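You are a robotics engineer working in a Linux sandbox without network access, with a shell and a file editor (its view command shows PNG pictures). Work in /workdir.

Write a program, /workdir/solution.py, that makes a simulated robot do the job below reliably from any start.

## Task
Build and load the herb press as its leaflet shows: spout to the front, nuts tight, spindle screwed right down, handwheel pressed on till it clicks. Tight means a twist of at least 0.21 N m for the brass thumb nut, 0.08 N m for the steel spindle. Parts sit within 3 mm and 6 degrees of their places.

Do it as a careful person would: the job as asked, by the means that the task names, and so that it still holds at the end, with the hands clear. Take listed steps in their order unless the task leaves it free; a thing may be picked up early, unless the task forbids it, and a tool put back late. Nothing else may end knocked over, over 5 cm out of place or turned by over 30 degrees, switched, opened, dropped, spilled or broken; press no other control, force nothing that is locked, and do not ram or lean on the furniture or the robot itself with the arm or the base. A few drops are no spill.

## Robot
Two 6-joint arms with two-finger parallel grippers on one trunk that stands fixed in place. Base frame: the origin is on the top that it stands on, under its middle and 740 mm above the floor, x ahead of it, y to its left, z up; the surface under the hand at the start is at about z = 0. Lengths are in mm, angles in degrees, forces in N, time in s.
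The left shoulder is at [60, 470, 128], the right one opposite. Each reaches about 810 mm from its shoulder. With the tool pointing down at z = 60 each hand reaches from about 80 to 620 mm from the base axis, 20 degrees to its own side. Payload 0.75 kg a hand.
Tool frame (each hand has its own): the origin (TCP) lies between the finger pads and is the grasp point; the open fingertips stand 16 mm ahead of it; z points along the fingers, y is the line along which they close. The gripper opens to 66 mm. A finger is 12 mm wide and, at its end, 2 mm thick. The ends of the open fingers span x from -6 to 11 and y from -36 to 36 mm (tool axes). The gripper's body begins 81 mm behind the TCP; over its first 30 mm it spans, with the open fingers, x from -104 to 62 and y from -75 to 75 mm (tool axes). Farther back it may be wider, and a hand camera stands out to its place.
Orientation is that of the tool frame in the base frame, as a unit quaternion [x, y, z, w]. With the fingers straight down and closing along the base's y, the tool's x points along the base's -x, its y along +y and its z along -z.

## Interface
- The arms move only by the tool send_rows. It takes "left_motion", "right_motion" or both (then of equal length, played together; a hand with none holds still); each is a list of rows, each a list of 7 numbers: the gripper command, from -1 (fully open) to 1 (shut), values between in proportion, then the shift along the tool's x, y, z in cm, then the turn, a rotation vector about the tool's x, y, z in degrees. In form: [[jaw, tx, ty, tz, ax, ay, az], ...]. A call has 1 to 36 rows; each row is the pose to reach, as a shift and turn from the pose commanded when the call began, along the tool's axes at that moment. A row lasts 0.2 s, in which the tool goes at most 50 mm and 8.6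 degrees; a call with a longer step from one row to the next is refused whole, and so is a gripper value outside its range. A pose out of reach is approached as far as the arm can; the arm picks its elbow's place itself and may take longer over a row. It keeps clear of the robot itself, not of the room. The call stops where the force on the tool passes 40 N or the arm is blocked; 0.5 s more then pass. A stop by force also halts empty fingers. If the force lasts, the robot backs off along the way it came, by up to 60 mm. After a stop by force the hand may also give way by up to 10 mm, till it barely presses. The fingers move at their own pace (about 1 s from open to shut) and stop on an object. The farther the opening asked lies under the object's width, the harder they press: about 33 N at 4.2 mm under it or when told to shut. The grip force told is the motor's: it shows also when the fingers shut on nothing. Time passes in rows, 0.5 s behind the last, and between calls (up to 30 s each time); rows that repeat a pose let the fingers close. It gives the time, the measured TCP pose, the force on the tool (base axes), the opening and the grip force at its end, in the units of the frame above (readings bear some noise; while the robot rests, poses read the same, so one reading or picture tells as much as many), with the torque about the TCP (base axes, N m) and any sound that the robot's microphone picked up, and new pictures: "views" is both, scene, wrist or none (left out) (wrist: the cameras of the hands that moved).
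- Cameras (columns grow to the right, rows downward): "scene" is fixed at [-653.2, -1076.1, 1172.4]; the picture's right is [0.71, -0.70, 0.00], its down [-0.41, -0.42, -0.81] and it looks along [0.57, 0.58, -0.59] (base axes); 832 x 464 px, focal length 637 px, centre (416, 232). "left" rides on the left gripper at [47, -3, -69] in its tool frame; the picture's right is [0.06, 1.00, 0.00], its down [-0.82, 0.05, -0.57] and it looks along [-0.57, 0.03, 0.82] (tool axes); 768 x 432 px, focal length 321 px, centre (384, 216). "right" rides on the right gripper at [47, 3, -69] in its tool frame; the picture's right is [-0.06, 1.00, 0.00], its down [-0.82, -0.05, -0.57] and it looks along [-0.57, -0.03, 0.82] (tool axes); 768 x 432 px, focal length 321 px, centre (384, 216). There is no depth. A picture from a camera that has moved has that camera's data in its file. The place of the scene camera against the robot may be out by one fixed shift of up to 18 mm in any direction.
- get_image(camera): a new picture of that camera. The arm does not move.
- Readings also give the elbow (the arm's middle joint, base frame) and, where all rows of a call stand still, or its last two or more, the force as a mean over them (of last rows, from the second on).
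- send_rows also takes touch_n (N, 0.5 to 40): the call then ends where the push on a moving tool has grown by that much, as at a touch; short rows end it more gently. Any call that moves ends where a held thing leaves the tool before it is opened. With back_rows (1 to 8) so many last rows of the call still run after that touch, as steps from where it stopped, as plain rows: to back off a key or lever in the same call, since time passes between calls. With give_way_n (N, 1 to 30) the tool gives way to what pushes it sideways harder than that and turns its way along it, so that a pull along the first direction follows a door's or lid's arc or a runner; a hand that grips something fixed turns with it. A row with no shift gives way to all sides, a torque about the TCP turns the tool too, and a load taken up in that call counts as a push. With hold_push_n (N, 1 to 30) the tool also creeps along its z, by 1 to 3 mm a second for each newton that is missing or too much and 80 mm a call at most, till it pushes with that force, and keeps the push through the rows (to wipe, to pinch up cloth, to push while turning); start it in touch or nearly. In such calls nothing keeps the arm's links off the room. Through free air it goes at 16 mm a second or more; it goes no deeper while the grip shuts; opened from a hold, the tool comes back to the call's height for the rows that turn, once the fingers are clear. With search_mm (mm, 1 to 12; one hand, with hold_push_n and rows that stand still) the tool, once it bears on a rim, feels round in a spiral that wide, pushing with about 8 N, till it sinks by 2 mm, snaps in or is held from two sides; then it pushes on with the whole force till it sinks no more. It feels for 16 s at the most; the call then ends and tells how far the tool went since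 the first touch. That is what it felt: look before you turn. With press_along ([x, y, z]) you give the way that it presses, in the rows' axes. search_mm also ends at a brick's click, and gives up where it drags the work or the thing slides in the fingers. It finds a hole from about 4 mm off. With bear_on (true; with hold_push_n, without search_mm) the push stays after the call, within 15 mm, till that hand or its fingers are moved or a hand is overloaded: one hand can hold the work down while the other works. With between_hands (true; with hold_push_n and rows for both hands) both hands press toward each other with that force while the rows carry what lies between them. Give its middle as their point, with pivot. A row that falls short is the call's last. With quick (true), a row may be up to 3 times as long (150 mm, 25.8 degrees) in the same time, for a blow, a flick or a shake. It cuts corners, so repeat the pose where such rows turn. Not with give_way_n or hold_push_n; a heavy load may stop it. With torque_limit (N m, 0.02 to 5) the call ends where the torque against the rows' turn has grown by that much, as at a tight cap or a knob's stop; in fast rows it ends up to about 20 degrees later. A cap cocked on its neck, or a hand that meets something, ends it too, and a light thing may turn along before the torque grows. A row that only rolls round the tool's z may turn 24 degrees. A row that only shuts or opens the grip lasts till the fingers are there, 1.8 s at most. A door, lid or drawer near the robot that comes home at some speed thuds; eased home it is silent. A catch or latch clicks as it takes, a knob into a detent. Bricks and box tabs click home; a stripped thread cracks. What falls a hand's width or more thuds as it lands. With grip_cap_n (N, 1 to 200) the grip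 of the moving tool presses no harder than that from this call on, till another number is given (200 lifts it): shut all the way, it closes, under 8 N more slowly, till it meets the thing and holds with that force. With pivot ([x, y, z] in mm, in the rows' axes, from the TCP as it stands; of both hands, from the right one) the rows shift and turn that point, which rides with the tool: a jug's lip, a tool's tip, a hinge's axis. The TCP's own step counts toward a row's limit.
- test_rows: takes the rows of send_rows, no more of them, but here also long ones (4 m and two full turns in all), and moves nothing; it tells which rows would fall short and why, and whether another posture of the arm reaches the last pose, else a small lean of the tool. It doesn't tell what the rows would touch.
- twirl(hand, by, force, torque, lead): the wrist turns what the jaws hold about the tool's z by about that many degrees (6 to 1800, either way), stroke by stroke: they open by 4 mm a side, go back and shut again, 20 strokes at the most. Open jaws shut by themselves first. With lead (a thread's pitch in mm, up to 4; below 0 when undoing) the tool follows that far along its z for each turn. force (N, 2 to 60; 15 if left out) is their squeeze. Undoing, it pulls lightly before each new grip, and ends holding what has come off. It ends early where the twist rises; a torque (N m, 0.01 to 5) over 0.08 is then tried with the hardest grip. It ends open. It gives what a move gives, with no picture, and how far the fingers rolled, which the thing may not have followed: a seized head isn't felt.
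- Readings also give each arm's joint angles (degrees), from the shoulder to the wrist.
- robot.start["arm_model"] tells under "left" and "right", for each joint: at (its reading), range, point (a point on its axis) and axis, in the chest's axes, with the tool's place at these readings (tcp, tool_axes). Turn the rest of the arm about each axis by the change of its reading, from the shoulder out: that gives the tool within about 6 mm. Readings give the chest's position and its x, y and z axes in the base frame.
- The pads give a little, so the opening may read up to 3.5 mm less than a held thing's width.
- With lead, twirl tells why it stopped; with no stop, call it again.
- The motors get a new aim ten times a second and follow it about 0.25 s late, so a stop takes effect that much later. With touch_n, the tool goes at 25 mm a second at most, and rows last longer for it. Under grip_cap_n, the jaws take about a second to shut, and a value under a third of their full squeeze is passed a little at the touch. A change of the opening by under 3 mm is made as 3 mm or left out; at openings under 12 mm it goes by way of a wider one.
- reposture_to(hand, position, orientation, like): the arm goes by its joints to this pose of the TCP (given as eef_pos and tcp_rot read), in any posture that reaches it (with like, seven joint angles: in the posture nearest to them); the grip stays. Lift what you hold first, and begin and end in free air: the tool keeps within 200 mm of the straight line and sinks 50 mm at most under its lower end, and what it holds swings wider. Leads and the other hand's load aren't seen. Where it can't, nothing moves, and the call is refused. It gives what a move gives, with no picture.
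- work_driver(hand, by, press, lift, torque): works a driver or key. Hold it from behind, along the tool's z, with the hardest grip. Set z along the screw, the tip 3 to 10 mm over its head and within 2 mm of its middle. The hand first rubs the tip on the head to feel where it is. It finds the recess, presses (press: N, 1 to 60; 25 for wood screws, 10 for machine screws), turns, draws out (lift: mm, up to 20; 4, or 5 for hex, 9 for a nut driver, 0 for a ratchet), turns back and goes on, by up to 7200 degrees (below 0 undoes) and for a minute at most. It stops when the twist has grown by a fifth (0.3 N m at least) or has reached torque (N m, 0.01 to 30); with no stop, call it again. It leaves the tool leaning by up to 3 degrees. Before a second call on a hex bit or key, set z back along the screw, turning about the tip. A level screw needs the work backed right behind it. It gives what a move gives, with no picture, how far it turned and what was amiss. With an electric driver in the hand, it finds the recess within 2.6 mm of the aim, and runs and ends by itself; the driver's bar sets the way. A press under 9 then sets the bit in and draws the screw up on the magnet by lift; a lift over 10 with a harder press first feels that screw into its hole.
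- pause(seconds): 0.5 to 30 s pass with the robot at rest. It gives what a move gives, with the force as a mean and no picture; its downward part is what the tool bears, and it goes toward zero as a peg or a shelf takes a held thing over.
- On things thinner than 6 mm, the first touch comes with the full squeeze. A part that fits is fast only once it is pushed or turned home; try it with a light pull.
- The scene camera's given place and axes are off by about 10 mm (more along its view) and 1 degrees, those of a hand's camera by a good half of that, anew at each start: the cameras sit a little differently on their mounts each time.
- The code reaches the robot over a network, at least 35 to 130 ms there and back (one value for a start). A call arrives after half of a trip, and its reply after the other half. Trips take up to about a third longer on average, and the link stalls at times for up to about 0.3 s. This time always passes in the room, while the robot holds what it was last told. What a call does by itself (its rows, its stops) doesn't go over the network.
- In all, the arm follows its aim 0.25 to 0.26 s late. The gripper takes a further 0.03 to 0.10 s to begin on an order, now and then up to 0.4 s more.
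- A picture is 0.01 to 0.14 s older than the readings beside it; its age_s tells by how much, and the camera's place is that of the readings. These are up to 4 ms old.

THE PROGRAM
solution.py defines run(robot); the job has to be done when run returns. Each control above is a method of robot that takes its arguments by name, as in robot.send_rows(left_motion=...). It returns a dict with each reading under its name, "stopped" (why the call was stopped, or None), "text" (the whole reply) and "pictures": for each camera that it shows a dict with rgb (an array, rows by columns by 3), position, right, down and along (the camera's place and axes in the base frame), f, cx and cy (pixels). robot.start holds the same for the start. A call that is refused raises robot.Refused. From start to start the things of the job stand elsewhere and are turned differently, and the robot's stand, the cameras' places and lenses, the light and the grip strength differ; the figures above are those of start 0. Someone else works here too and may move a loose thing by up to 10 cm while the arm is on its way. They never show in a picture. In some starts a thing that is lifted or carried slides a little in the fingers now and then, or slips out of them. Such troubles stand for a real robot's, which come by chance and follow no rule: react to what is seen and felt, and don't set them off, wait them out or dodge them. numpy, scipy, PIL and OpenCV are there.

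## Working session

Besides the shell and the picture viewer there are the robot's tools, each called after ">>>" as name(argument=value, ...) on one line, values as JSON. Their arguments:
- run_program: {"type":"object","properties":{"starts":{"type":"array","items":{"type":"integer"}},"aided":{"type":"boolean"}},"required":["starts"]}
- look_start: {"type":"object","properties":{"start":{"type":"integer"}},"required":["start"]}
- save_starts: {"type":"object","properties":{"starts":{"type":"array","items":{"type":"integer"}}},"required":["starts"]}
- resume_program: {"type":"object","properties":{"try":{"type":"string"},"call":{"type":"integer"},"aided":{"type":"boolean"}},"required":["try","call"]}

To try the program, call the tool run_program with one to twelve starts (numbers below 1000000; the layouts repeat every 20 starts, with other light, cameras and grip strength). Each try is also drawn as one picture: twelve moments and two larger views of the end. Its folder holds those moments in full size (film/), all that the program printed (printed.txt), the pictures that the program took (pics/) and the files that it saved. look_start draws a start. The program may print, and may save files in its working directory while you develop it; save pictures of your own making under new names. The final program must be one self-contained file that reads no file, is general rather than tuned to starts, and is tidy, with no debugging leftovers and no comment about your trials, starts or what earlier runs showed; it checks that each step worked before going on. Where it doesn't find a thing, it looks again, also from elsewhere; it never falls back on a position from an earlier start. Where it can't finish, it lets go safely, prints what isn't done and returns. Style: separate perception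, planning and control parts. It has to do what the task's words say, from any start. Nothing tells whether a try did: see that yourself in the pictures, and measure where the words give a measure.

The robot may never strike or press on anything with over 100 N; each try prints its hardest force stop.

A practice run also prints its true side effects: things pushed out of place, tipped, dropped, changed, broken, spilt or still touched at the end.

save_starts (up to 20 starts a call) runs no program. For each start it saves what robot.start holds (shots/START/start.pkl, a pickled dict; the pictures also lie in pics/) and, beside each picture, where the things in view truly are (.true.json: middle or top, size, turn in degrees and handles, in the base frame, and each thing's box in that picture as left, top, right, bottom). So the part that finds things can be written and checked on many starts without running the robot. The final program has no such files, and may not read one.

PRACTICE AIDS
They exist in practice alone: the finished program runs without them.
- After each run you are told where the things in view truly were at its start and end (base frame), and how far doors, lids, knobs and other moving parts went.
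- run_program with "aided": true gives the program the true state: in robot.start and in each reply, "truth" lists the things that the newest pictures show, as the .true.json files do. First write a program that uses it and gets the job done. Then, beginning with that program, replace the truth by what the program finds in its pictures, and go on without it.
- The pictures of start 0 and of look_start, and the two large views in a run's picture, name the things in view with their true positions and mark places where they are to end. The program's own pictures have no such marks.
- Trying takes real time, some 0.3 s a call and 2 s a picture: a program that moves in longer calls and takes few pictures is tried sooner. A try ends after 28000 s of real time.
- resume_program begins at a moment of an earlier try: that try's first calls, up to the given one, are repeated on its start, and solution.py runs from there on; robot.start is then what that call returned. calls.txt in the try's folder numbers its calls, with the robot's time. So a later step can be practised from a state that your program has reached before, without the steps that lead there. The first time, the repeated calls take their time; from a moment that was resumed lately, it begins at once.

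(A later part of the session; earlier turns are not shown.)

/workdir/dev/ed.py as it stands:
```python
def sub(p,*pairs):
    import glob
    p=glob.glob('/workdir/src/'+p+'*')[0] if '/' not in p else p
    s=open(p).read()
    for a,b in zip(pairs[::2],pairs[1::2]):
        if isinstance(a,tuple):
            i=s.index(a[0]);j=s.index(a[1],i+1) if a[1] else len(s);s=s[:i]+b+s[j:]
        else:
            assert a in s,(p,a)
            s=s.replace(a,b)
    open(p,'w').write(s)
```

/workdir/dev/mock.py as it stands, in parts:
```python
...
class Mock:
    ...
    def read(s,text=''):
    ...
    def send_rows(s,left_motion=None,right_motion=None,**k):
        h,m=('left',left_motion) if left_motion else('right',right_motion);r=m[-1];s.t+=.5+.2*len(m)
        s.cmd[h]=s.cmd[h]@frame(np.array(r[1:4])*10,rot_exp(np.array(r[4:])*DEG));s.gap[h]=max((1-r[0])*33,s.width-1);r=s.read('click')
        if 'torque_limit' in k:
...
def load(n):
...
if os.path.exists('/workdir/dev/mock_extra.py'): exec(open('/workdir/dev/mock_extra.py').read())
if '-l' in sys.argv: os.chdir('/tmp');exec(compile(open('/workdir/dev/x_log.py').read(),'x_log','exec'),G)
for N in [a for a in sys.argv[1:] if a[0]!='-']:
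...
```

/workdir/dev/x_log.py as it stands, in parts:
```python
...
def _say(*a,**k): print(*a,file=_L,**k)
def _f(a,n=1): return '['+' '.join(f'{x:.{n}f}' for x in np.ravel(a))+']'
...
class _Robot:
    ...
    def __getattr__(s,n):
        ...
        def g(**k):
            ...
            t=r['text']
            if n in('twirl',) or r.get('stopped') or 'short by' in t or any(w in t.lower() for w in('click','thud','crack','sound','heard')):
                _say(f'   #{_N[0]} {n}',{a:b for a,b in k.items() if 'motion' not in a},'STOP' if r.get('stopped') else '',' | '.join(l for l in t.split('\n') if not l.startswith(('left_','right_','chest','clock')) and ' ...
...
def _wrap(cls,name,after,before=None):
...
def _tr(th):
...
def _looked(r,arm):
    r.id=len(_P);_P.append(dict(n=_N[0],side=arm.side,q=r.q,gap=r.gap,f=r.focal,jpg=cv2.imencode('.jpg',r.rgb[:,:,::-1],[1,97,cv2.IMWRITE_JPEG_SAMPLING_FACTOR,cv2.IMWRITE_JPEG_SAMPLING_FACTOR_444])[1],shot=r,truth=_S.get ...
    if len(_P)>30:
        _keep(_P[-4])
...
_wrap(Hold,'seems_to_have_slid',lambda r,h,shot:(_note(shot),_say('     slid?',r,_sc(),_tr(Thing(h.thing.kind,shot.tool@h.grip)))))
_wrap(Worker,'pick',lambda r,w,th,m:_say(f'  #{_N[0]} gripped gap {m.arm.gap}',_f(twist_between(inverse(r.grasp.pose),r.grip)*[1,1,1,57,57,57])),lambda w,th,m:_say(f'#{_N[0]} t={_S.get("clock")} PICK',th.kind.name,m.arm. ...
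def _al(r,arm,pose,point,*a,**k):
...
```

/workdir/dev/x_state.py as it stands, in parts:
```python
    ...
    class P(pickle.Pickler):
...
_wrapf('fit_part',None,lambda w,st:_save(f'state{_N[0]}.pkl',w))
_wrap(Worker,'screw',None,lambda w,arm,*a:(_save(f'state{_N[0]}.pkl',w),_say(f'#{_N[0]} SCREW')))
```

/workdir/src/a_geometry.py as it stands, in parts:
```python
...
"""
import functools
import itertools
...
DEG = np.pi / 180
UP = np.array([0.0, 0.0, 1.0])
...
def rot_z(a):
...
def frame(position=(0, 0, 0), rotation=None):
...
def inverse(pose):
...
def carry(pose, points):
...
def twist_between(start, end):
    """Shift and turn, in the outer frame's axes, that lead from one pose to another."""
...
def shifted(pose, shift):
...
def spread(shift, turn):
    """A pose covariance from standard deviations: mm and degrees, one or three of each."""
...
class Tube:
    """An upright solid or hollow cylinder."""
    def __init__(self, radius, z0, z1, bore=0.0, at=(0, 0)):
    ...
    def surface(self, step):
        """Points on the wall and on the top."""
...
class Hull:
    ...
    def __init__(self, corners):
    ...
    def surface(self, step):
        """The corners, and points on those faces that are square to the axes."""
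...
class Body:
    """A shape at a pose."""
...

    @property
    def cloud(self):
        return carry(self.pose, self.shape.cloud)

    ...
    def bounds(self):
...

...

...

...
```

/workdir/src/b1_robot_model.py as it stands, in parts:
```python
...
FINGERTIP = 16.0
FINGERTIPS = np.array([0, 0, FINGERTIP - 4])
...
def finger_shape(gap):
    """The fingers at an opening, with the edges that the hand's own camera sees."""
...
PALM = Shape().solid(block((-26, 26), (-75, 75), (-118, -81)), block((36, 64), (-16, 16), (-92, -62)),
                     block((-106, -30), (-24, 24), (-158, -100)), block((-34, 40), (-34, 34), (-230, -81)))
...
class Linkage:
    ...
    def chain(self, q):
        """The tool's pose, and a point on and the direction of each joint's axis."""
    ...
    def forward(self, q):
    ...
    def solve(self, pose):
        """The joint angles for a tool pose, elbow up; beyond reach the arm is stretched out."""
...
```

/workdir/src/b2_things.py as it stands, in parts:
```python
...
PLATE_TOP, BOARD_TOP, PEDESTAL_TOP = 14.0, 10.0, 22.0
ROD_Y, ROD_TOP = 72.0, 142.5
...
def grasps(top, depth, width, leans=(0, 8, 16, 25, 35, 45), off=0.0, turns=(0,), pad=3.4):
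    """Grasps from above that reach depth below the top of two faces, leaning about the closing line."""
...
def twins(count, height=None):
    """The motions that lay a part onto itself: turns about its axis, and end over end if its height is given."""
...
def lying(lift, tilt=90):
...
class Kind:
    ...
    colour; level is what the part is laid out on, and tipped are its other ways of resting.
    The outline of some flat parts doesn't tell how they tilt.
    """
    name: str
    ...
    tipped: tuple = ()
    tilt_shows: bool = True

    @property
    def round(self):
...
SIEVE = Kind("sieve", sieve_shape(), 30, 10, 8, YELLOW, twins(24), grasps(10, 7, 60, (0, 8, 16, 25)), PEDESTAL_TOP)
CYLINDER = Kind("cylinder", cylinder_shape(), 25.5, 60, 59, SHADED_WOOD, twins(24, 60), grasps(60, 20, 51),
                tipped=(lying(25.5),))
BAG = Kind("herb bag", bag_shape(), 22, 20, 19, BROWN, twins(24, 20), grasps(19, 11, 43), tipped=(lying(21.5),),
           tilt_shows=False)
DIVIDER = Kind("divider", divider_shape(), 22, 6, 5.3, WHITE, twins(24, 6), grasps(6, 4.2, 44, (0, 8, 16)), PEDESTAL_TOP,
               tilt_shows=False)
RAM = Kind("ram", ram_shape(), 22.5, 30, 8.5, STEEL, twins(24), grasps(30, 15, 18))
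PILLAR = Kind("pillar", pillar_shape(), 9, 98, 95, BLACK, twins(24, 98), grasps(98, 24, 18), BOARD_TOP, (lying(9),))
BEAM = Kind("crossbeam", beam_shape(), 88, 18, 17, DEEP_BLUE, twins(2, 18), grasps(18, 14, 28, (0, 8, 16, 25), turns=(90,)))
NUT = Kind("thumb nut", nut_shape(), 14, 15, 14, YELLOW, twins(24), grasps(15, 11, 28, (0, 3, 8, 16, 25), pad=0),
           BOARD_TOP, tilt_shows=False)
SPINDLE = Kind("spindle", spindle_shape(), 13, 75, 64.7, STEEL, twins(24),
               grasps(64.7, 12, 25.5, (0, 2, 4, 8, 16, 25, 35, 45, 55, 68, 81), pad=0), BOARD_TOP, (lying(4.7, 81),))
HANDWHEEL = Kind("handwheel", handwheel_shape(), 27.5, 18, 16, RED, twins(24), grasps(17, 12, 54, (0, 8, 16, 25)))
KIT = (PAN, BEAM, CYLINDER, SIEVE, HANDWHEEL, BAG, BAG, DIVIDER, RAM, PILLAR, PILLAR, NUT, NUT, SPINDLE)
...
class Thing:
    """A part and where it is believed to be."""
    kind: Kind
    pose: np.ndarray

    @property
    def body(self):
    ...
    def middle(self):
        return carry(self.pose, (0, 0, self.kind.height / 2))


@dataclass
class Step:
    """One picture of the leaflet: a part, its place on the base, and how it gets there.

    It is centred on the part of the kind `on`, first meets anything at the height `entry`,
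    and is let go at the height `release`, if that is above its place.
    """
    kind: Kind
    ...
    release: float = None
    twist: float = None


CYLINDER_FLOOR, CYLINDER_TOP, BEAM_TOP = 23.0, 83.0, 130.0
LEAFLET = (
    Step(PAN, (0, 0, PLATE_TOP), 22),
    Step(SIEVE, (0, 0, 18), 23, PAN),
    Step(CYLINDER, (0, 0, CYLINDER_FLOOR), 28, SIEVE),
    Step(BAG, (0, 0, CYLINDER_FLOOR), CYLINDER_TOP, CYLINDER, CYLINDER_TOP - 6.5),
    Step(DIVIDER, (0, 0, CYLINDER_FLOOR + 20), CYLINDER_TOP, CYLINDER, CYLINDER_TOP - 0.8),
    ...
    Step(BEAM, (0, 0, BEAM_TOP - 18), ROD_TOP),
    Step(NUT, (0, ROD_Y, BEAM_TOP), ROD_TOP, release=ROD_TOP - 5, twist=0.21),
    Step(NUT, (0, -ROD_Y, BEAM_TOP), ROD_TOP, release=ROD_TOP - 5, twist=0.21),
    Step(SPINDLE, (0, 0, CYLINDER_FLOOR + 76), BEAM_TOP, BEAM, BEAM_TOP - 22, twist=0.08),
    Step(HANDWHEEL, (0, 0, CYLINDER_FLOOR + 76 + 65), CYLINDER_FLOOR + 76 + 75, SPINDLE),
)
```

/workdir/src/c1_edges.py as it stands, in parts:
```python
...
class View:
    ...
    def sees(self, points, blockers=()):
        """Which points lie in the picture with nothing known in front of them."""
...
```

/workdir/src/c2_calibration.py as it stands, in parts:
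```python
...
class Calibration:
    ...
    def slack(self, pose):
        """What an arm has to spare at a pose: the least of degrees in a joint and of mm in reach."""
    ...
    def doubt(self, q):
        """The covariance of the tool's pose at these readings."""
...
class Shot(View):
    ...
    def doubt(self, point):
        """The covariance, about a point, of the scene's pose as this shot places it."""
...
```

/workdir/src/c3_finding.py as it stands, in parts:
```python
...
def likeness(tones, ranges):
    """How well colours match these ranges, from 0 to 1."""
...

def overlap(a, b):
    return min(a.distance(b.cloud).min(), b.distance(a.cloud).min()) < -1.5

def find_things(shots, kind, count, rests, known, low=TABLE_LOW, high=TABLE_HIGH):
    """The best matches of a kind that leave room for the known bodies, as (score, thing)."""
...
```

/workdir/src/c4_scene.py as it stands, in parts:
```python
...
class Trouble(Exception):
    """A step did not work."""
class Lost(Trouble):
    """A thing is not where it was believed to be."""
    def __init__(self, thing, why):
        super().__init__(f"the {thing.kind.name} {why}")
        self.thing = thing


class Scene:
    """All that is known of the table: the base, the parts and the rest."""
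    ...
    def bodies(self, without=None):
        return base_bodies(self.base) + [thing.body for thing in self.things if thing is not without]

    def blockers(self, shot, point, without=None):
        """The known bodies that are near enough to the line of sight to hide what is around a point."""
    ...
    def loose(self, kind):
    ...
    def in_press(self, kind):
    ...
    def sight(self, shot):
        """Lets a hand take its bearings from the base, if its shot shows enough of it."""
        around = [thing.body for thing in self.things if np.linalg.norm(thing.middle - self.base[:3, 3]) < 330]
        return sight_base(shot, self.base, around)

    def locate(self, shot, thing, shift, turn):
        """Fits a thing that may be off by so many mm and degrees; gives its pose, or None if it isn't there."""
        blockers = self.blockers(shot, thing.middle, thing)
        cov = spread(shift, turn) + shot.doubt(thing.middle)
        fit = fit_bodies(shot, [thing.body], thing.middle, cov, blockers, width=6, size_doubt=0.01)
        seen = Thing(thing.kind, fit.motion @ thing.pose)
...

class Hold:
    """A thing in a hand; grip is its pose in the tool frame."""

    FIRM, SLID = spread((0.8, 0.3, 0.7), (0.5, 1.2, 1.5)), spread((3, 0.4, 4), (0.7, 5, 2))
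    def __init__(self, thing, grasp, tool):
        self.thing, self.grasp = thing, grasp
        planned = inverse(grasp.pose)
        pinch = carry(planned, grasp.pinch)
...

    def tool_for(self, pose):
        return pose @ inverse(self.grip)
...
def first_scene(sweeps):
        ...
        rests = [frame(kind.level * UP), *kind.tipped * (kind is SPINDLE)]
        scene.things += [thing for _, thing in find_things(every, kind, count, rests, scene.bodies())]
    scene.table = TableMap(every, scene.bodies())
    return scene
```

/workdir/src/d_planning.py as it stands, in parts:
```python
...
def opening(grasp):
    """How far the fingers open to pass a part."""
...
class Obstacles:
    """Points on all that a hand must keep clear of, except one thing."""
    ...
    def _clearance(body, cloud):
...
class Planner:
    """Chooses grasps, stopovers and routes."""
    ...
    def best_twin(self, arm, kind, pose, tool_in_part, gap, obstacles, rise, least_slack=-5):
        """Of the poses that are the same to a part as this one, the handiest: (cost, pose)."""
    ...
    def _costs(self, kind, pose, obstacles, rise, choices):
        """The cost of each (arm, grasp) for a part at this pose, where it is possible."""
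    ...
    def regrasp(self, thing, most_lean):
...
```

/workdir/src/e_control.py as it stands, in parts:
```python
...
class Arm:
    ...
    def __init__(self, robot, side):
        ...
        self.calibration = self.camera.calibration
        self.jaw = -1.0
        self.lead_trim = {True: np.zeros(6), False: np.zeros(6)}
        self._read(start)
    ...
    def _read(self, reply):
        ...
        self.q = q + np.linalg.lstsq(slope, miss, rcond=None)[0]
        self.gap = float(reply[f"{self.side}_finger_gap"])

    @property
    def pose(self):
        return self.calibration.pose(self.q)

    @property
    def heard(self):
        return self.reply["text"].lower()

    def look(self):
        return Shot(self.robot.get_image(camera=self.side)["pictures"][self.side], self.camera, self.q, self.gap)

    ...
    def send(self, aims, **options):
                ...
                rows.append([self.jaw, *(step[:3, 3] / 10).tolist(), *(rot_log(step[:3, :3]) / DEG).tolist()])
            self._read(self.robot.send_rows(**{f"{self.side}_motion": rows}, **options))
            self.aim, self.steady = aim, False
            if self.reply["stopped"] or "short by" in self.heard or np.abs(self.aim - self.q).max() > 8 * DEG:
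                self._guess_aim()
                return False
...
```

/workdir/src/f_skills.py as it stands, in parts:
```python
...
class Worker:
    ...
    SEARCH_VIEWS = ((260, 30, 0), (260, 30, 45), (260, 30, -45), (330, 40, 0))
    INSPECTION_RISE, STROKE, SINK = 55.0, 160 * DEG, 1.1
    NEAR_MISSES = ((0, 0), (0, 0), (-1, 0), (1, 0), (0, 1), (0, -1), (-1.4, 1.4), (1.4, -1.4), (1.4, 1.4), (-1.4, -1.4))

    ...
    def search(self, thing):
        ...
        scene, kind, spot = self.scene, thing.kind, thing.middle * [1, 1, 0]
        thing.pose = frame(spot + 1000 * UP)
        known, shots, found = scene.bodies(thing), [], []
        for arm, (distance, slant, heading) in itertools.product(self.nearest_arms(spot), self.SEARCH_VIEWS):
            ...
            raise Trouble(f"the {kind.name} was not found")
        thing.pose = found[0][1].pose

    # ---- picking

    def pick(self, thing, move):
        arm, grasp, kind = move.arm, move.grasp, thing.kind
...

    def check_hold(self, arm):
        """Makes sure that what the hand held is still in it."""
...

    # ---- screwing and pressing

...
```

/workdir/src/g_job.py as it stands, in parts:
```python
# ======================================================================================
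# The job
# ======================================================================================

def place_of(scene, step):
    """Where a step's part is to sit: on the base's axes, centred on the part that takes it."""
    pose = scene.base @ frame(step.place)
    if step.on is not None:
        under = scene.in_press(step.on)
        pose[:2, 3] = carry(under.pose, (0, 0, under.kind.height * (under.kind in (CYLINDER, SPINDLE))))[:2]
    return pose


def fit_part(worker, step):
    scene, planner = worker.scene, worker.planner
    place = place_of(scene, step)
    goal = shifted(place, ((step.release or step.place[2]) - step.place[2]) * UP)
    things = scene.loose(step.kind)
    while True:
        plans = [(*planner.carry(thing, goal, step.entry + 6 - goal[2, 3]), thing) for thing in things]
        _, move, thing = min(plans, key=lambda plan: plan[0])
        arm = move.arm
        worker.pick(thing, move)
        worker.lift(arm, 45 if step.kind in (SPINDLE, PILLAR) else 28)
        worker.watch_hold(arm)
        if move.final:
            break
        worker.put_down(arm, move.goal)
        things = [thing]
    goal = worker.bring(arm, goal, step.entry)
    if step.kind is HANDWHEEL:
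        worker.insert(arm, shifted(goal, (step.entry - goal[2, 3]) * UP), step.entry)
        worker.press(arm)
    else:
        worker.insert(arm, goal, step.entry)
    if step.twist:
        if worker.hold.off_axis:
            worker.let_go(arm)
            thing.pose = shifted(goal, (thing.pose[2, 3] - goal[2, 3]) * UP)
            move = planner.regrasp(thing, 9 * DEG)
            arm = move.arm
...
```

```bash
cd /workdir && python3 - <<'E'
import sys; sys.path.insert(0,'dev')
from ed import sub
sub('b2_',
'''    """A part and where it is believed to be."""
    kind: Kind
    pose: np.ndarray
''','''    """A part and where it is believed to be or, if it is lost, where it was last."""
    kind: Kind
    pose: np.ndarray
    lost: bool = False
''',
'''        return carry(self.pose, (0, 0, self.kind.height / 2))
''','''        return carry(self.pose, (0, 0, self.kind.height / 2))

    @property
    def top(self):
        return carry(self.pose, (0, 0, self.kind.height))
''',
'''    and is let go at the height `release`, if that is above its place.
''','''    and is let go at the height `release`, if that is above its place. A threaded part has
    a pitch and is to be tightened to a twist.
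''',
'''    twist: float = None
''','''    pitch: float = None
    twist: float = None
''',
"release=ROD_TOP - 5, twist=0.21","release=ROD_TOP - 5, pitch=1.25, twist=0.21",
"BEAM_TOP - 22, twist=0.08","BEAM_TOP - 22, pitch=1.75, twist=0.08",
'''    Step(HANDWHEEL, (0, 0, CYLINDER_FLOOR + 76 + 65), CYLINDER_FLOOR + 76 + 75, SPINDLE),''',
'''    Step(HANDWHEEL, (0, 0, RAM_TOP + 65), RAM_TOP + SPINDLE.height, SPINDLE, RAM_TOP + 66),''',
"Step(SPINDLE, (0, 0, CYLINDER_FLOOR + 76)","Step(SPINDLE, (0, 0, RAM_TOP)",
"CYLINDER_FLOOR, CYLINDER_TOP, BEAM_TOP = 23.0, 83.0, 130.0","CYLINDER_FLOOR, CYLINDER_TOP, RAM_TOP, BEAM_TOP = 23.0, 83.0, 99.0, 130.0",
"RED, twins(24), grasps(17, 12, 54, (0, 8, 16, 25)))","RED, twins(24), grasps(17, 12, 54, (0, 8, 16, 25)),\n                 tilt_shows=False)",
)
sub('c3_',("def overlap(","def find_things("),"")
sub('c4_',
'''        super().__init__(f"the {thing.kind.name} {why}")
        self.thing = thing
''','''        super().__init__(f"the {thing.kind.name} {why}")
        thing.lost = True
''',
"for thing in self.things if thing is not without]","for thing in self.things if thing is not without and not thing.lost]",
'''        around = [thing.body for thing in self.things if np.linalg.norm(thing.middle - self.base[:3, 3]) < 330]
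''','''        around = [thing.body for thing in self.things
                  if not thing.lost and np.linalg.norm(thing.middle - self.base[:3, 3]) < 330]
''',
'''        cov = spread(shift, turn) + shot.doubt(thing.middle)
''','''        cov = spread(shift, np.multiply(turn, 1 if thing.kind.tilt_shows else (0.2, 0.2, 1))) + shot.doubt(thing.middle)
''',
'''

class Hold:''','''
    def shows_inside(self, shot, thing):
        """Whether a shot into the cylinder shows this thing's colour uppermost."""
        points = Tube(16, thing.kind.face, thing.kind.face + 0.1).surface(3) + thing.pose[:3, 3]
        points = points[shot.sees(points, self.blockers(shot, thing.middle, thing))]
        if len(points) < 25:
            return False
        tones = shot.tones(points)
        hues = {kind: likeness(tones, (*kind.tone[:2], (-9, 9))).mean() for kind in (SIEVE, BAG, DIVIDER)}
        return max(hues, key=hues.get) is thing.kind


class Hold:''',
"        self.thing, self.grasp = thing, grasp\n","        self.thing, self.grasp, self.origin = thing, grasp, thing.pose\n",
("    @property\n    def off_axis","    def tool_for"),"",
'''        scene.things += [thing for _, thing in find_things(every, kind, count, rests, scene.bodies())]
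''','''        found = [thing for _, thing in find_things(every, kind, count, rests, scene.bodies())]
        scene.things += found + [Thing(kind, scene.base, lost=True) for _ in range(count - len(found))]
''')
sub('e_',
'''        self.gap = float(reply[f"{self.side}_finger_gap"])
''','''        self.gap = float(reply[f"{self.side}_finger_gap"])

    def _play(self, rows, **options):
        """Plays rows; tells whether they ran to their end."""
        try:
            self._read(self.robot.send_rows(**{f"{self.side}_motion": rows}, **options))
        except self.robot.Refused as refusal:
            raise Trouble(f"a move was refused: {refusal}") from None
        self.steady = False
        self.clicks += "click" in self.heard or "snap" in self.heard
        return not self.reply["stopped"] and "short by" not in self.heard
''',
"        self.jaw = -1.0\n","        self.jaw, self.clicks = -1.0, 0\n",
'''            self._read(self.robot.send_rows(**{f"{self.side}_motion": rows}, **options))
            self.aim, self.steady = aim, False
            if self.reply["stopped"] or "short by" in self.heard or np.abs(self.aim - self.q).max() > 8 * DEG:
''','''            played, self.aim = self._play(rows, **options), aim
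            if not played or np.abs(self.aim - self.q).max() > 8 * DEG:
''',
('''        self._read(self.robot.send_rows(**{f"{self.side}_motion": rows}, **options))
        self.aim, self.steady = self.linkage.solve''','    @property\n    def twist'),
'''        played = self._play(rows, **options)
        self.aim = self.linkage.solve(self.linkage.forward(self.aim) @ frame(sink * UP, rot_z(turn)))
        if not played:
            self._guess_aim()
        return played and abs(angle - self.q[5]) < 4 * DEG

''')
sub('f_',
"    INSPECTION_RISE, STROKE, SINK = 55.0, 160 * DEG, 1.1\n",
"    CHECK_VIEWS = ((190, 12, None), (200, 30, 60), (200, 30, -60))\n    INSPECTION_RISE, STROKE = 55.0, 160 * DEG\n",
'''        thing.pose = frame(spot + 1000 * UP)
        known,''','''        known,''',
'''        thing.pose = found[0][1].pose

    # ---- picking
''','''        thing.pose, thing.lost = found[0][1].pose, False

    def check_place(self, thing, place):
        """Makes sure, from more sides if need be, that a thing sits at a place."""
        arm, kind, seen = self.busy, thing.kind, None
        wanted = Thing(kind, place)
        thing.pose, thing.lost = place, False
        others = (self.view(arm, wanted.top, *view) for view in self.CHECK_VIEWS)
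        for shot in filter(None, itertools.chain([self.look(arm)], others)):
            if kind in (BAG, DIVIDER):
                if self.scene.shows_inside(shot, thing):
                    return
                continue
            pose = self.scene.locate(shot, thing, (1.8, 1.8, 1.8), (1, 1, 1 if kind.round else 3))
            if pose is not None:
                seen = Thing(kind, pose)
                turn = np.linalg.norm(twist_between(place, pose)[3:] * [1, 1, not kind.round])
                if np.linalg.norm(seen.top - wanted.top) < 3 and turn < 5 * DEG:
                    thing.pose = pose
                    return
        if seen is None:
            raise Lost(thing, "is not in its place")
        thing.pose = seen.pose
        raise Trouble(f"the {kind.name} sits badly")

    # ---- picking
''',
("    def pick(self, thing, move):","    def check_hold"),
'''    def approach(self, thing, move, hover):
        """Brings the open fingers to above a thing, looking at it on the way; gives the tool's pose for the grasp."""
        arm, grasp, kind = move.arm, move.grasp, thing.kind
        gap = opening(grasp)
        _, pose = self.planner.best_twin(arm, kind, thing.pose, grasp.pose, gap, Obstacles(self.scene, thing), 12)
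        if pose is None:
            raise Trouble(f"the {kind.name} can't be reached")
        thing.pose, tool = pose, pose @ grasp.pose
        depth = thing.body.bounds[1][2] - Body(finger_shape(round(gap)), tool).bounds[0][2]
        arm.set_gap(gap)
        self.travel(arm, shifted(tool, (depth + 28) * UP))
        for shift in ((3, 3, 1.5), (1, 1, 0.8)):
            upright = kind.round and abs(thing.pose[2, 2]) > 0.95
            seen = self.scene.locate(self.look(arm), thing, shift, (0.2, 0.2, 0.1 if upright else 1.5 * shift[0]))
            if seen is None:
                raise Lost(thing, "is not where it was")
            thing.pose, tool = seen, seen @ grasp.pose
            arm.align(shifted(tool, depth * UP), FINGERTIPS, hover, across=1.8, turn=1.5, tries=3)
        return tool

    def pick(self, thing, move):
        arm, grasp = move.arm, move.grasp
        tool = self.approach(thing, move, 5)
        arm.align(tool, FINGERTIPS, 4, across=0.6 if thing.kind in (NUT, SPINDLE) else 1.2, turn=0.7, tries=5)
        arm.dip(FINGERTIPS, carry(tool, FINGERTIPS)[2])
        hold = Hold(thing, grasp, arm.pose)
        if not self._shut_on(arm, grasp):
            arm.set_gap(opening(grasp))
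            self.withdraw(arm, thing)
            raise Lost(thing, "was missed by the fingers")
        self.hold = hold

    @staticmethod
    def _shut_on(arm, grasp):
        arm.set_gap(0)
        return -4.5 < arm.gap - grasp.width < 3

    def lift(self, arm):
        """Draws the held thing up, clear of whatever peg or hole it stood on, and sees how it sits."""
        arm.glide(shifted(arm.pose, (self.hold.thing.kind.seat + 18) * UP), step=12)
        self.watch_hold(arm)

''',
("    # ---- screwing and pressing",None),
'''    def empty_hands(self):
        """Puts back where it came from what a hand still holds."""
        if self.hold is not None:
            arm, thing, origin = self.busy, self.hold.thing, self.hold.origin
            entry = origin[2, 3] + thing.kind.seat
            self.watch_hold(arm)
            self.insert(arm, self.bring(arm, origin, entry), entry)
            self.let_go(arm)

    def stand_clear(self):
        """Lets go of what is still held, once it bears on something, and takes the hands to the sides."""
        try:
            self.empty_hands()
        except Trouble:
            if self.hold is not None:
                arm = self.busy
                while arm.height(self.hold.foot) > 0 and arm.dip(self.hold.foot, arm.height(self.hold.foot) - 8, 3) < 4:
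                    pass
                self.let_go(arm)
        if self.busy is not None:
            self.rest(self.busy)

    # ---- screwing and pressing

    def screw(self, thing, pitch, twist):
        """Runs a thing down its thread, stroke by stroke, till it has taken this twist in two grips running."""
        move = self.planner.regrasp(thing, 9 * DEG)
        arm, sink, tight = move.arm, pitch * self.STROKE / np.pi, 0
        self.pick(thing, move)
        self.hold = None
        for _ in range(30):
            if tight or not arm.roll(self.STROKE, 10, sink, torque_limit=0.1):
                tight = tight + 1 if self._tighten(arm, twist) else 0
            else:
                thing.pose = shifted(thing.pose, -sink * UP)
            arm.set_gap(move.grasp.width + 11)
            if tight == 2 or not self._regrip(arm, thing, move.grasp):
                break
        arm.set_gap(move.grasp.width + 11)
        self.withdraw(arm, thing)
        if tight < 2:
            raise Trouble(f"the {thing.kind.name} is not tight")

    def _regrip(self, arm, thing, grasp):
        """Turns the open fingers back round a thing and shuts them on it where it now is; tells whether they hold it."""
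        arm.renew_aim()
        if not arm.roll(-self.STROKE, 22):
            return False
        seen = self.scene.locate(self.look(arm), thing, (0.4, 0.4, 1.5), (0.1, 0.1, 0.1))
        if seen is not None:
            thing.pose = shifted(thing.pose, (seen[2, 3] - thing.pose[2, 3]) * UP)
        pinch, goal = carry(inverse(grasp.pose), grasp.pinch), carry(thing.pose, grasp.pinch)
        miss = goal - carry(arm.pose, pinch)
        if np.linalg.norm(miss[:2]) > 2.2 or miss[2] > 3:
            arm.align(shifted(arm.pose, miss), pinch, 1.5, across=1.0, turn=1.5, tries=3)
        arm.dip(pinch, goal[2], within=1.2, press=2)
        return self._shut_on(arm, grasp) and np.linalg.norm((goal - carry(arm.pose, pinch))[:2]) < 4.5

    def _tighten(self, arm, twist):
        """Turns on by small steps; tells whether the twist came to well above the one asked."""
        last, most = 0.0, 0.0
        for count in range(18):
            if most > twist + 0.11 or (count > 6 and most < 0.11) or arm.q[5] > self.STROKE + 6 * DEG:
                break
            arm.roll(arm.q[5] + 3.5 * DEG, 4)
            last, most = arm.twist, max(most, (last + arm.twist) / 2)
        return most > max(twist + 0.06, 0.18)

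    def press(self, thing):
        """Pushes on a thing's top with shut fingers, harder and harder, till it clicks."""
        move = self.planner.regrasp(thing, 17 * DEG)
        arm, axes = move.arm, self.approach(thing, move, 14)[:3, :3]
        tip = np.array([3.4 - 4 * np.sign(axes[2, 0]), 0, FINGERTIP])
        clicks = arm.clicks
        arm.set_gap(0)
        arm.align(frame(thing.top - axes @ tip, axes), tip, 8, across=1.0, turn=1.5)
        arm.dip(tip, thing.top[2] - 2, press=3)
        touching = arm.aim
        for _ in range(12):
            if arm.clicks > clicks or arm.thrust > 34 or arm.reply["stopped"]:
                break
            arm.push(np.clip((38 - arm.thrust) / 4, 1.5, 5))
        arm.send([touching])
        self.withdraw(arm, thing)
        if arm.clicks == clicks:
            raise Trouble(f"the {thing.kind.name} does not click")
''')
sub('b2_',
'''    The outline of some flat parts doesn't tell how they tilt.
''','''    seat is how deep it may stand in a hole or over a peg there. The outline of some flat parts
    doesn't tell how they tilt.
''',
"    tilt_shows: bool = True\n","    seat: float = 10.0\n    tilt_shows: bool = True\n",
"BOARD_TOP, (lying(9),))","BOARD_TOP, (lying(9),), 27)",
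"(lying(4.7, 81),))","(lying(4.7, 81),), 27)")
open('src/g_job.py','w').write('''# ======================================================================================
# The job
# ======================================================================================

TRIES = 12


def place_of(scene, step, height=None):
    """Where a step's part is to sit, or to be at a height: on the base's axes, centred on the part that takes it."""
    pose = scene.base @ frame((*step.place[:2], height or step.place[2]))
    if step.on is not None:
        under = scene.in_press(step.on)
        pose[:2, 3] = (under.top if under.kind in (CYLINDER, SPINDLE) else under.pose[:3, 3])[:2]
    return pose


def take_part(worker, things, goal, rise):
    """Takes up the handiest of these things so that it can reach a goal, by a stopover if need be."""
    for _ in range(4):
        plans = [(*worker.planner.carry(thing, goal, rise), thing) for thing in things]
        _, move, thing = min(plans, key=lambda plan: plan[0])
        worker.pick(thing, move)
        worker.lift(move.arm)
        if move.final:
            return move.arm, thing
        worker.put_down(move.arm, move.goal)
        things = [thing]
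    raise Trouble(f"the {things[0].kind.name} can't be taken so that it reaches its place")


def set_part(worker, step):
    """Sets a step's part into its place, or onto the start of its thread; gives the part."""
    scene = worker.scene
    goal = place_of(scene, step, step.release)
    resting = goal if step.twist else place_of(scene, step)
    for thing in scene.loose(step.kind):
        if thing.lost:
            worker.search(thing)
    arm, thing = take_part(worker, scene.loose(step.kind), goal, step.entry + 6 - goal[2, 3])
    worker.insert(arm, worker.bring(arm, goal, step.entry), step.entry)
    worker.let_go(arm)
    worker.check_place(thing, resting)
    return thing


def fasten_part(worker, step, thing):
    """Screws a part tight, or presses it home."""
    if step.twist:
        worker.screw(thing, step.pitch, step.twist)
    else:
        worker.press(thing)
    worker.check_place(thing, place_of(worker.scene, step))


def persist(action, worker, *arguments):
    """Does something, and begins it anew with empty hands whenever it goes wrong, up to a limit."""
    for left in reversed(range(TRIES)):
        try:
            worker.empty_hands()
            return action(worker, *arguments)
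        except Trouble as trouble:
            if not left:
                raise
            print(f"Trying again: {trouble}.")


def fit_part(worker, step):
    thing = persist(set_part, worker, step)
    if step.twist or step.kind is HANDWHEEL:
        persist(fasten_part, worker, step, thing)
    worker.scene.fitted.append(thing)


def run(robot):
    worker, steps = Worker(robot), list(LEAFLET)
    try:
        persist(Worker.survey, worker)
        while steps:
            fit_part(worker, steps[0])
            del steps[0]
        print("The press is built and loaded.")
    except Trouble as trouble:
        print(f"Stopped: {trouble}. Not done: {', '.join(step.kind.name for step in steps)}.")
    try:
        worker.stand_clear()
    except Trouble as trouble:
        print(f"The hands could not be taken to the sides: {trouble}.")
''')
E
sed -n 119,160p src/a_geometry.py; cat dev/build.py; ls dev scenes
```

```text
class Tube:
    """An upright solid or hollow cylinder."""

    def __init__(self, radius, z0, z1, bore=0.0, at=(0, 0)):
        self.radius, self.bore, self.z0, self.z1 = radius, bore, z0, z1
        self.at = np.array(at, float)

    def crossed(self, eye, rays, far, grow):
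        """Which of the segments from eye to eye + far * ray run through the solid."""
        dz = np.where(np.abs(rays[:, 2]) < 1e-9, 1e-9, rays[:, 2])
        ta, tb = (self.z0 - grow - eye[2]) / dz, (self.z1 + grow - eye[2]) / dz
        t0, t1 = np.maximum(np.minimum(ta, tb), 0), np.minimum(np.maximum(ta, tb), far)
        origin = eye[:2] - self.at
        a = rays[:, 0] ** 2 + rays[:, 1] ** 2 + 1e-12
        b = rays[:, :2] @ origin

        def squared(t):
            return a * t * t + 2 * b * t + origin @ origin

        nearest = squared(np.clip(-b / a, t0, t1))
        farthest = np.maximum(squared(t0), squared(t1))
        inner = max(self.bore - grow, 0) if self.bore else 0
        return (t1 > t0) & (nearest < (self.radius + grow) ** 2) & (farthest > inner ** 2)

    def distance(self, points):
        radial = np.hypot(points[:, 0] - self.at[0], points[:, 1] - self.at[1])
        across = radial - self.radius
        if self.bore:
            across = np.maximum(across, self.bore - radial)
        along = np.maximum(self.z0 - points[:, 2], points[:, 2] - self.z1)
        outside = np.hypot(np.maximum(across, 0), np.maximum(along, 0))
        return outside + np.minimum(np.maximum(across, along), 0)

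    def surface(self, step):
        """Points on the wall and on the top."""
        circles = [(self.radius, z) for z in stations(self.z0, self.z1, step)]
        circles += [(r, self.z1) for r in stations(self.bore, self.radius, step)[:-1]]
        return np.array([(*self.at + r * np.array([math.cos(a), math.sin(a)]), z) for r, z in circles
                         for a in stations(0, 2 * np.pi, min(step / (r + 1e-3), 1.1))[1:]])


class Hull:
import glob,sys
parts=[open(f).read().rstrip('\n') for f in sorted(glob.glob('/workdir/src/*.py'))]
for f in sys.argv[1:]: parts.append(open(f).read().rstrip('\n'))
open('/workdir/solution.py','w').write('\n\n\n'.join(parts)+'\n')
compile(open('/workdir/solution.py').read(),'s','exec')
dev:
aims.py
basefit.py
basefit2.py
basefit3.py
basepos.py
build.py
camposes.pkl
camposes2.pkl
chk.py
core.py
crops.py
det.py
det2.py
ed.py
fing.py
fr.py
fr2.py
fr3.py
hw.py
kfit.py
kfit2.py
kfit3.py
kin.py
lib0.py
logs.py
mfit.py
mkscenes.py
mock.py
partfit.py
plan.py
plot.py
sag.py
sheet.py
surv.py
tr.sh
v1.py
x_collect.py
x_creep.py
x_log.py
x_state.py
x_survey.py
x_t.py

scenes:
1.pkl
10.pkl
13.pkl
14.pkl
15.pkl
16.pkl
17.pkl
2.pkl
3.pkl
6.pkl
```

```bash
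cd /workdir && python3 - <<'E'
import sys; sys.path.insert(0,'dev')
from ed import sub
sub('g_',
("def set_part(","def persist("),
'''def part_already_set(worker, step):
    """Looks for any lost part of a step's kind; gives the part that is in the step's place already, if there is one."""
    for thing in worker.scene.loose(step.kind):
        highest = step.release if step.twist else step.place[2]
        place = place_of(worker.scene, step, np.clip(thing.pose[2, 3], step.place[2], highest))
        if np.linalg.norm((thing.middle - place[:3, 3])[:2]) < 40:
            with contextlib.suppress(Trouble):
                worker.check_place(thing, place)
                return thing
        if thing.lost:
            worker.search(thing)
    return None


def set_part(worker, step):
    """Sets a step's part into its place, or onto the start of its thread; gives the part."""
    goal = place_of(worker.scene, step, step.release)
    arm, thing = take_part(worker, worker.scene.loose(step.kind), goal, step.entry + 6 - goal[2, 3])
    worker.insert(arm, worker.bring(arm, goal, step.entry), step.entry)
    worker.let_go(arm)
    worker.check_place(thing, goal if step.twist else place_of(worker.scene, step))
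    return thing


def fit_part(worker, step):
    thing = part_already_set(worker, step) or set_part(worker, step)
    if step.twist or step.kind is HANDWHEEL:
        if step.twist:
            worker.screw(thing, step.pitch, step.twist)
        else:
            worker.press(thing)
        worker.check_place(thing, place_of(worker.scene, step))
    worker.scene.fitted.append(thing)


''',
("def fit_part(worker, step):\n    thing = persist","def run("),"",
"            fit_part(worker, steps[0])","            persist(fit_part, worker, steps[0])")
sub('a_',"import functools","import contextlib\nimport functools")
sub('/workdir/dev/x_log.py',
"lambda r,w,th,m:_say(f'  #{_N[0]} gripped gap {m.arm.gap}',_f(twist_between(inverse(r.grasp.pose),r.grip)*[1,1,1,57,57,57]))",
"lambda r,w,th,m:_say(f'  #{_N[0]} gripped gap {m.arm.gap}',m.arm.reply[m.arm.side+'_grip_force'],_f(twist_between(inverse(w.hold.grasp.pose),w.hold.grip)*[1,1,1,57,57,57]))",
"'click','thud'","'click','snap','thud'",
"def run(robot):",
'''def _inside(r,s,shot,th):
    p=Tube(16,th.kind.face,th.kind.face+.1).surface(3)+th.pose[:3,3];p=p[shot.sees(p,s.blockers(shot,th.middle,th))];t=shot.tones(p) if len(p) else np.zeros((1,3))
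    _say('     inside',r,len(p),_f(np.median(t,0),2),_f([likeness(t,(*k.tone[:2],(-9,9))).mean() for k in(SIEVE,BAG,DIVIDER)],2),_tr(th))
_wrap(Scene,'shows_inside',_inside)
_wrap(Worker,'screw',lambda r,w,th,*a:_say(),lambda w,th,*a:_say(f'#{_N[0]} SCREW'))
_wrap(Worker,'_tighten',lambda r,*a:_say(' tight',r))
_wrap(Worker,'check_place',lambda r,w,th,p:_say('     CHECKED',_f(th.top-Thing(th.kind,p).top),_tr(th)))
_ti=Trouble.__init__
def _tinit(s,*a): _ti(s,*a);_say(f'  #{_N[0]} TROUBLE',*a)
Trouble.__init__=_tinit
def run(robot):''',
"    if len(_P)>30:","    if len(_P)>44:")
sub('/workdir/dev/x_state.py',("_wrap(Worker,'screw'",None),"")
E
head -30 src/a_geometry.py; cat > dev/mock_extra.py <<'E'
Scene.shows_inside=lambda s,shot,th:True
E
sed -i "s/r=s.read('click')/r=s.read('snap' if s.gap[h]>0 or 1 else '')/" dev/mock.py
OMP_NUM_THREADS=1 timeout 500 python3 dev/mock.py 1 2 3
```

```text
"""Builds and loads the herb press with two arms.

The file has five parts: geometry, models of the things, perception, planning and control;
the job that uses them comes last. Lengths are in mm and angles in radians unless noted.
"""
import contextlib
import functools
import itertools
import math
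from collections import Counter
from dataclasses import dataclass, field

import cv2
import numpy as np
from scipy import linalg, ndimage
from scipy.spatial import ConvexHull, cKDTree
from scipy.spatial.transform import Rotation

# ======================================================================================
# Geometry
# ======================================================================================

DEG = np.pi / 180
UP = np.array([0.0, 0.0, 1.0])


def unit(v):
    v = np.asarray(v, float)
    return v / (np.linalg.norm(v, axis=-1, keepdims=True) + 1e-12)

The press is built and loaded.
1 pan:r0 siev:l0 cyli:l-25 bag:r0 divi:l0 bag:r0 ram:r16 pill:l0 pill:l35 cros:r8 nut:l-3 nut:l0 nut:l-25 nut:r0 spin:l8 spin:l4 hand:l16 calls 522 pics 126 t 663 cpu 6
The press is built and loaded.
2 pan:r0 siev:l0 cyli:l8 bag:r16 divi:l0 bag:r16 ram:r16 pill:l0 pill:l25 cros:l8 nut:l-3 nut:l0 nut:l16 nut:r0 spin:l0 spin:l0 hand:l0 calls 518 pics 126 t 648 cpu 6
Trying again: no way was found to bring the spindle to its place.
Trying again: no way was found to bring the spindle to its place.
Trying again: no way was found to bring the spindle to its place.
Trying again: no way was found to bring the spindle to its place.
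Trying again: no way was found to bring the spindle to its place.
Trying again: no way was found to bring the spindle to its place.
Trying again: no way was found to bring the spindle to its place.
Trying again: no way was found to bring the spindle to its place.
Trying again: no way was found to bring the spindle to its place.
Trying again: no way was found to bring the spindle to its place.
Trying again: no way was found to bring the spindle to its place.
Stopped: no way was found to bring the spindle to its place. Not done: spindle, handwheel.
3 pan:l0 siev:l0 cyli:r-16 bag:r16 divi:l0 bag:r16 ram:r16 pill:l0 pill:l25 cros:r25 nut:l-3 nut:l0 nut:l16 nut:r0 calls 420 pics 104 t 529 cpu 8
```

```bash
cd /workdir && cat > /tmp/t3.py <<'E'
import sys;sys.argv=['x']
exec(open('/workdir/dev/mock.py').read())
for N in ('3','10','13'):
    S=load(N);R=Mock();w=Worker(R);w.scene=S;w.planner=P=Planner(S,w.arms)
    sp=S.loose(SPINDLE)[0];print(N,'base',S.base[:3,3].round(),'spindle',sp.pose[:3,3].round(),sp.pose[:3,2].round(2))
    used=[]
    for st in LEAFLET[:-2]:
        th=[t for t in S.loose(st.kind)][0];th.pose=S.base@frame(st.place);S.fitted.append(th)
    ob=Obstacles(S,sp);st=LEAFLET[-2];goal=place_of(S,st,st.release)
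    for name,pose,rise in(('pick',sp.pose,15),('place',goal,28)):
        c=P._costs(SPINDLE,pose,ob,rise,P._choices(SPINDLE))
        print(name,{(a.side[0],round(SPINDLE.grasps[k].lean/DEG)):round(v,1) for (a,k),v in c.items()})
    try:
        c,m=P.carry(sp,goal,28);print(c,m.arm.side,m.grasp.lean/DEG,m.final,m.goal[:3,3].round(),m.goal[:3,2].round(2))
    except Trouble as t:print(t)
E
OMP_NUM_THREADS=1 python3 /tmp/t3.py; ls shots | head -30; ls runs | tr '\n' ' '
```

```text
3 base [350.  50.   0.] spindle [484. 159.   5.] [-0.97 -0.2   0.16]
pick {}
place {('l', -55): np.float64(2.5), ('l', -45): np.float64(1.7), ('l', -35): np.float64(1.0), ('l', -25): np.float64(0.6), ('l', -16): np.float64(0.3), ('l', -8): np.float64(0.1), ('l', -4): np.float64(0.0), ('l', -2): np.float64(0.0), ('l', 0): np.float64(0.0), ('l', 2): np.float64(0.0), ('l', 4): np.float64(0.0), ('l', 8): np.float64(0.1), ('l', 16): np.float64(0.2), ('l', 25): np.float64(0.5), ('l', 35): np.float64(1.0), ('l', 45): np.float64(1.6), ('l', 55): np.float64(2.5), ('r', -55): np.float64(2.5), ('r', -45): np.float64(1.7), ('r', -35): np.float64(1.1), ('r', -25): np.float64(0.7), ('r', 25): np.float64(0.5), ('r', 35): np.float64(1.0), ('r', 45): np.float64(1.6), ('r', 55): np.float64(2.5)}
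no way was found to bring the spindle to its place
10 base [350.  50.   0.] spindle [479. 200.   5.] [-0.93 -0.34  0.16]
pick {('l', -81): np.float64(1.5), ('l', -68): np.float64(6.8), ('l', 68): np.float64(7.4), ('l', 81): np.float64(7.0)}
place {('l', -55): np.float64(2.5), ('l', -45): np.float64(1.7), ('l', -35): np.float64(1.0), ('l', -25): np.float64(0.6), ('l', -16): np.float64(0.3), ('l', -8): np.float64(0.1), ('l', -4): np.float64(0.0), ('l', -2): np.float64(0.0), ('l', 0): np.float64(0.0), ('l', 2): np.float64(0.0), ('l', 4): np.float64(0.0), ('l', 8): np.float64(0.1), ('l', 16): np.float64(0.2), ('l', 25): np.float64(0.5), ('l', 35): np.float64(1.0), ('l', 45): np.float64(1.6), ('l', 55): np.float64(2.5), ('r', -55): np.float64(2.5), ('r', -45): np.float64(1.7), ('r', -35): np.float64(1.1), ('r', -25): np.float64(0.7), ('r', 25): np.float64(0.5), ('r', 35): np.float64(1.0), ('r', 45): np.float64(1.6), ('r', 55): np.float64(2.5)}
7.250939395020753 left -81.0 False [174. 119.   5.] [0.7  0.7  0.16]
13 base [350. 150.   0.] spindle [354. 294.   5.] [ 0.84 -0.52  0.16]
pick {('l', -68): np.float64(11.3), ('l', 35): np.float64(13.6), ('l', 45): np.float64(10.4), ('l', 55): np.float64(4.1), ('l', 68): np.float64(9.1)}
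place {('l', -55): np.float64(2.5), ('l', -45): np.float64(1.7), ('l', -35): np.float64(1.0), ('l', -25): np.float64(0.5), ('l', -16): np.float64(0.2), ('l', -8): np.float64(0.1), ('l', -4): np.float64(0.0), ('l', -2): np.float64(0.0), ('l', 0): np.float64(0.0), ('l', 2): np.float64(0.0), ('l', 4): np.float64(0.0), ('l', 8): np.float64(0.1), ('l', 16): np.float64(0.2), ('l', 25): np.float64(0.5), ('l', 35): np.float64(1.0), ('l', 45): np.float64(1.7), ('l', 55): np.float64(2.5), ('r', -55): np.float64(2.6), ('r', -45): np.float64(1.9), ('r', 45): np.float64(1.6), ('r', 55): np.float64(2.5)}
6.6015400943216465 left 55.0 True [350. 150. 108.] [0. 0. 1.]
0
1
10
11
12
13
14
15
16
17
18
19
2
3
4
5
6
7
8
9
002_start1 003_start0 004_start4 005_start0 005_start15 005_start4 005_start7 006_start4 007_start4 008_start0 008_start4 008_start7 009_start1 009_start10 009_start13 009_start14 009_start15 009_start16 009_start17 009_start2 009_start3 009_start6 010_start15 010_start2 011_start1 011_start15 011_start2 012_start2 013_start2 014_start1 015_start1 016_start1 016_start15 016_start2 017_start1 017_start15 017_start2 018_start2 019_start2 020_start2 021_start2 022_start1 022_start6 023_start1 024_start1 025_start1 026_start1 027_start1 028_start1 029_start1 030_start1 031_start1 
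```

```bash
cd /workdir && cat > /tmp/t3.py <<'E'
import sys;sys.argv=['x']
exec(open('/workdir/dev/mock.py').read())
SPINDLE.grasps=grasps(64.7, 12, 25.5, (0, 4, 8, 16, 25, 35, 45, 50,55,60, 68, 75,81,88,95,102,110), pad=0)
for N in ('3','10','13'):
    S=load(N);R=Mock();w=Worker(R);w.scene=S;w.planner=P=Planner(S,w.arms)
    sp=S.loose(SPINDLE)[0];print(N,'base',S.base[:3,3].round(),'spindle',sp.pose[:3,3].round(),sp.pose[:3,2].round(2))
    for stage in (7,12):
        for st in LEAFLET[len(S.fitted):stage]:
            th=[t for t in S.loose(st.kind)][0];th.pose=S.base@frame(st.place);S.fitted.append(th)
        ob=Obstacles(S,sp)
        c=P._costs(SPINDLE,sp.pose,ob,15,P._choices(SPINDLE))
        print(stage,{(a.side[0],round(SPINDLE.grasps[k].lean/DEG)):round(float(v),1) for (a,k),v in c.items()})
    if N=='3':
      for g in SPINDLE.grasps:
        for tw in SPINDLE.twins:
            t=sp.pose@tw@g.pose
            if abs(t[2,1])<.02 and t[2,2]<-.45:
                fi,pa=Body(finger_shape(38),t),Body(PALM,t)
                print(round(g.lean/DEG),t[:3,2].round(2),'fing',round(ob._clearance(fi,ob.known)),round(ob._clearance(fi,ob.guessed)),'z',fi.bounds[0][2].round(1),'palm',round(ob._clearance(pa,ob.known)),round(ob._clearance(pa,ob.guessed)),round(pa.bounds[0][2]),'slack',round(w.arms[0].calibration.slack(t)))
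E
OMP_NUM_THREADS=1 python3 /tmp/t3.py
```

```text
3 base [350.  50.   0.] spindle [484. 159.   5.] [-0.97 -0.2   0.16]
7 {('l', -110): 4.3, ('l', -102): 1.9, ('l', -95): 0.5, ('l', -88): 0.2, ('l', -81): 0.7, ('l', -75): 7.1, ('l', 75): 7.7, ('l', 81): 7.4, ('l', 88): 7.0, ('l', 95): 2.2, ('l', 102): 0.7, ('l', 110): 0.9}
12 {('l', -110): 4.3, ('l', -102): 1.9, ('l', -95): 0.6, ('l', -88): 0.9, ('l', 95): 7.9, ('l', 102): 1.3, ('l', 110): 0.9}
-110 [-0.47 -0.1  -0.87] fing 11 12 z 7.9 palm 30 -18 59 slack 13
-102 [-0.35 -0.07 -0.93] fing 12 18 z 7.7 palm 30 -5 79 slack 19
-95 [-0.24 -0.05 -0.97] fing 13 18 z 7.7 palm 22 8 92 slack 23
-88 [-0.12 -0.02 -0.99] fing 13 18 z 7.7 palm 12 23 90 slack 26
-81 [-0.  0. -1.] fing 13 18 z 7.9 palm 0 30 86 slack 30
-75 [ 0.1   0.02 -0.99] fing 13 19 z 7.0 palm -2 30 79 slack 32
-68 [ 0.22  0.05 -0.97] fing 12 19 z 6.1 palm -10 30 70 slack 34
-60 [ 0.35  0.07 -0.93] fing 10 20 z 5.3 palm -24 30 58 slack 35
-55 [ 0.43  0.09 -0.9 ] fing 10 20 z 4.8 palm -33 30 51 slack 34
-50 [ 0.5   0.1  -0.86] fing 8 21 z 4.4 palm -34 30 43 slack 33
-45 [ 0.58  0.12 -0.81] fing 6 21 z 4.1 palm -34 30 35 slack 33
-35 [ 0.7   0.14 -0.69] fing 2 22 z 3.7 palm -31 30 18 slack 34
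-25 [ 0.81  0.17 -0.56] fing -7 14 z 3.6 palm -23 25 1 slack 32
25 [ 0.81  0.17 -0.56] fing -7 14 z 9.3 palm -25 25 -12 slack 32
35 [ 0.7   0.14 -0.69] fing 2 22 z 8.6 palm -32 30 14 slack 34
45 [ 0.58  0.12 -0.81] fing 6 21 z 8.1 palm -33 30 41 slack 33
50 [ 0.5   0.1  -0.86] fing 8 21 z 8.0 palm -33 30 54 slack 33
55 [ 0.43  0.09 -0.9 ] fing 12 20 z 7.8 palm -28 30 66 slack 34
60 [ 0.35  0.07 -0.93] fing 14 20 z 7.7 palm -20 30 79 slack 35
68 [ 0.22  0.05 -0.97] fing 15 19 z 7.7 palm -23 30 92 slack 34
75 [ 0.1   0.02 -0.99] fing 16 19 z 7.8 palm -23 30 89 slack 32
81 [-0.  0. -1.] fing 17 18 z 7.9 palm -21 30 86 slack 30
88 [-0.12 -0.02 -0.99] fing 18 18 z 6.9 palm -11 30 78 slack 26
95 [-0.24 -0.05 -0.97] fing 18 18 z 6.0 palm 0 30 68 slack 23
102 [-0.35 -0.07 -0.93] fing 17 18 z 5.3 palm 12 24 58 slack 19
110 [-0.47 -0.1  -0.87] fing 16 13 z 4.6 palm 29 14 46 slack 13
10 base [350.  50.   0.] spindle [479. 200.   5.] [-0.93 -0.34  0.16]
7 {('l', -110): 10.4, ('l', -102): 2.8, ('l', -95): 0.5, ('l', -88): 0.1, ('l', -81): 0.1, ('l', -75): 0.9, ('l', -68): 1.4, ('l', 55): 7.5, ('l', 60): 6.3, ('l', 68): 5.8, ('l', 75): 5.7, ('l', 81): 5.8, ('l', 88): 5.8, ('l', 95): 1.5, ('l', 102): 1.5}
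12 {('l', -110): 4.4, ('l', -102): 1.9, ('l', -95): 0.5, ('l', -88): 0.2, ('l', -81): 1.5, ('l', -75): 2.2, ('l', -68): 6.8, ('l', 68): 7.4, ('l', 75): 7.3, ('l', 81): 7.0, ('l', 88): 6.6, ('l', 95): 7.0, ('l', 102): 1.0, ('l', 110): 1.0}
13 base [350. 150.   0.] spindle [354. 294.   5.] [ 0.84 -0.52  0.16]
7 {('l', -110): 11.9, ('l', -102): 10.3, ('l', 35): 13.6, ('l', 45): 10.6, ('l', 50): 10.3, ('l', 55): 3.3, ('l', 60): 2.5, ('l', 68): 2.7}
12 {('l', -68): 11.3, ('l', 35): 13.6, ('l', 45): 10.4, ('l', 50): 10.0, ('l', 55): 4.1, ('l', 60): 4.0, ('l', 68): 9.1}
```

```bash
cd /workdir && python3 - <<'E'
import sys; sys.path.insert(0,'dev')
from ed import sub
sub('b2_',"(0, 2, 4, 8, 16, 25, 35, 45, 55, 68, 81), pad=0), BOARD_TOP, (lying(4.7, 81),), 27)","(0, 2, 4, 8, 16, 25, 35, 45, 52, 60, 70, 81, 91, 102), pad=0),\n               BOARD_TOP, (lying(4.7, 81),), 27)")
E
OMP_NUM_THREADS=1 timeout 550 python3 dev/mock.py -l 3 10 13 14 15 16 17 6; python3 dev/build.py dev/x_log.py dev/x_state.py; df -h /workdir | tail -1; du -sh runs
```

```text
KeyError: 'left_grip_force'
3 pan:l0 calls 51 pics 20 t 54 cpu 1
KeyError: 'right_grip_force'
10 pan:r0 calls 52 pics 20 t 57 cpu 1
KeyError: 'right_grip_force'
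13 pan:r30 calls 51 pics 20 t 54 cpu 1
KeyError: 'right_grip_force'
14 pan:r10 calls 51 pics 20 t 54 cpu 1
KeyError: 'right_grip_force'
15 pan:r0 calls 52 pics 20 t 56 cpu 1
KeyError: 'right_grip_force'
16 pan:r0 calls 51 pics 20 t 54 cpu 1
KeyError: 'left_grip_force'
17 pan:l-10 calls 52 pics 20 t 57 cpu 1
KeyError: 'right_grip_force'
6 pan:r0 calls 51 pics 20 t 53 cpu 1
/dev/vda        252G  3.2G   79G   4% /
1.7G	runs
```

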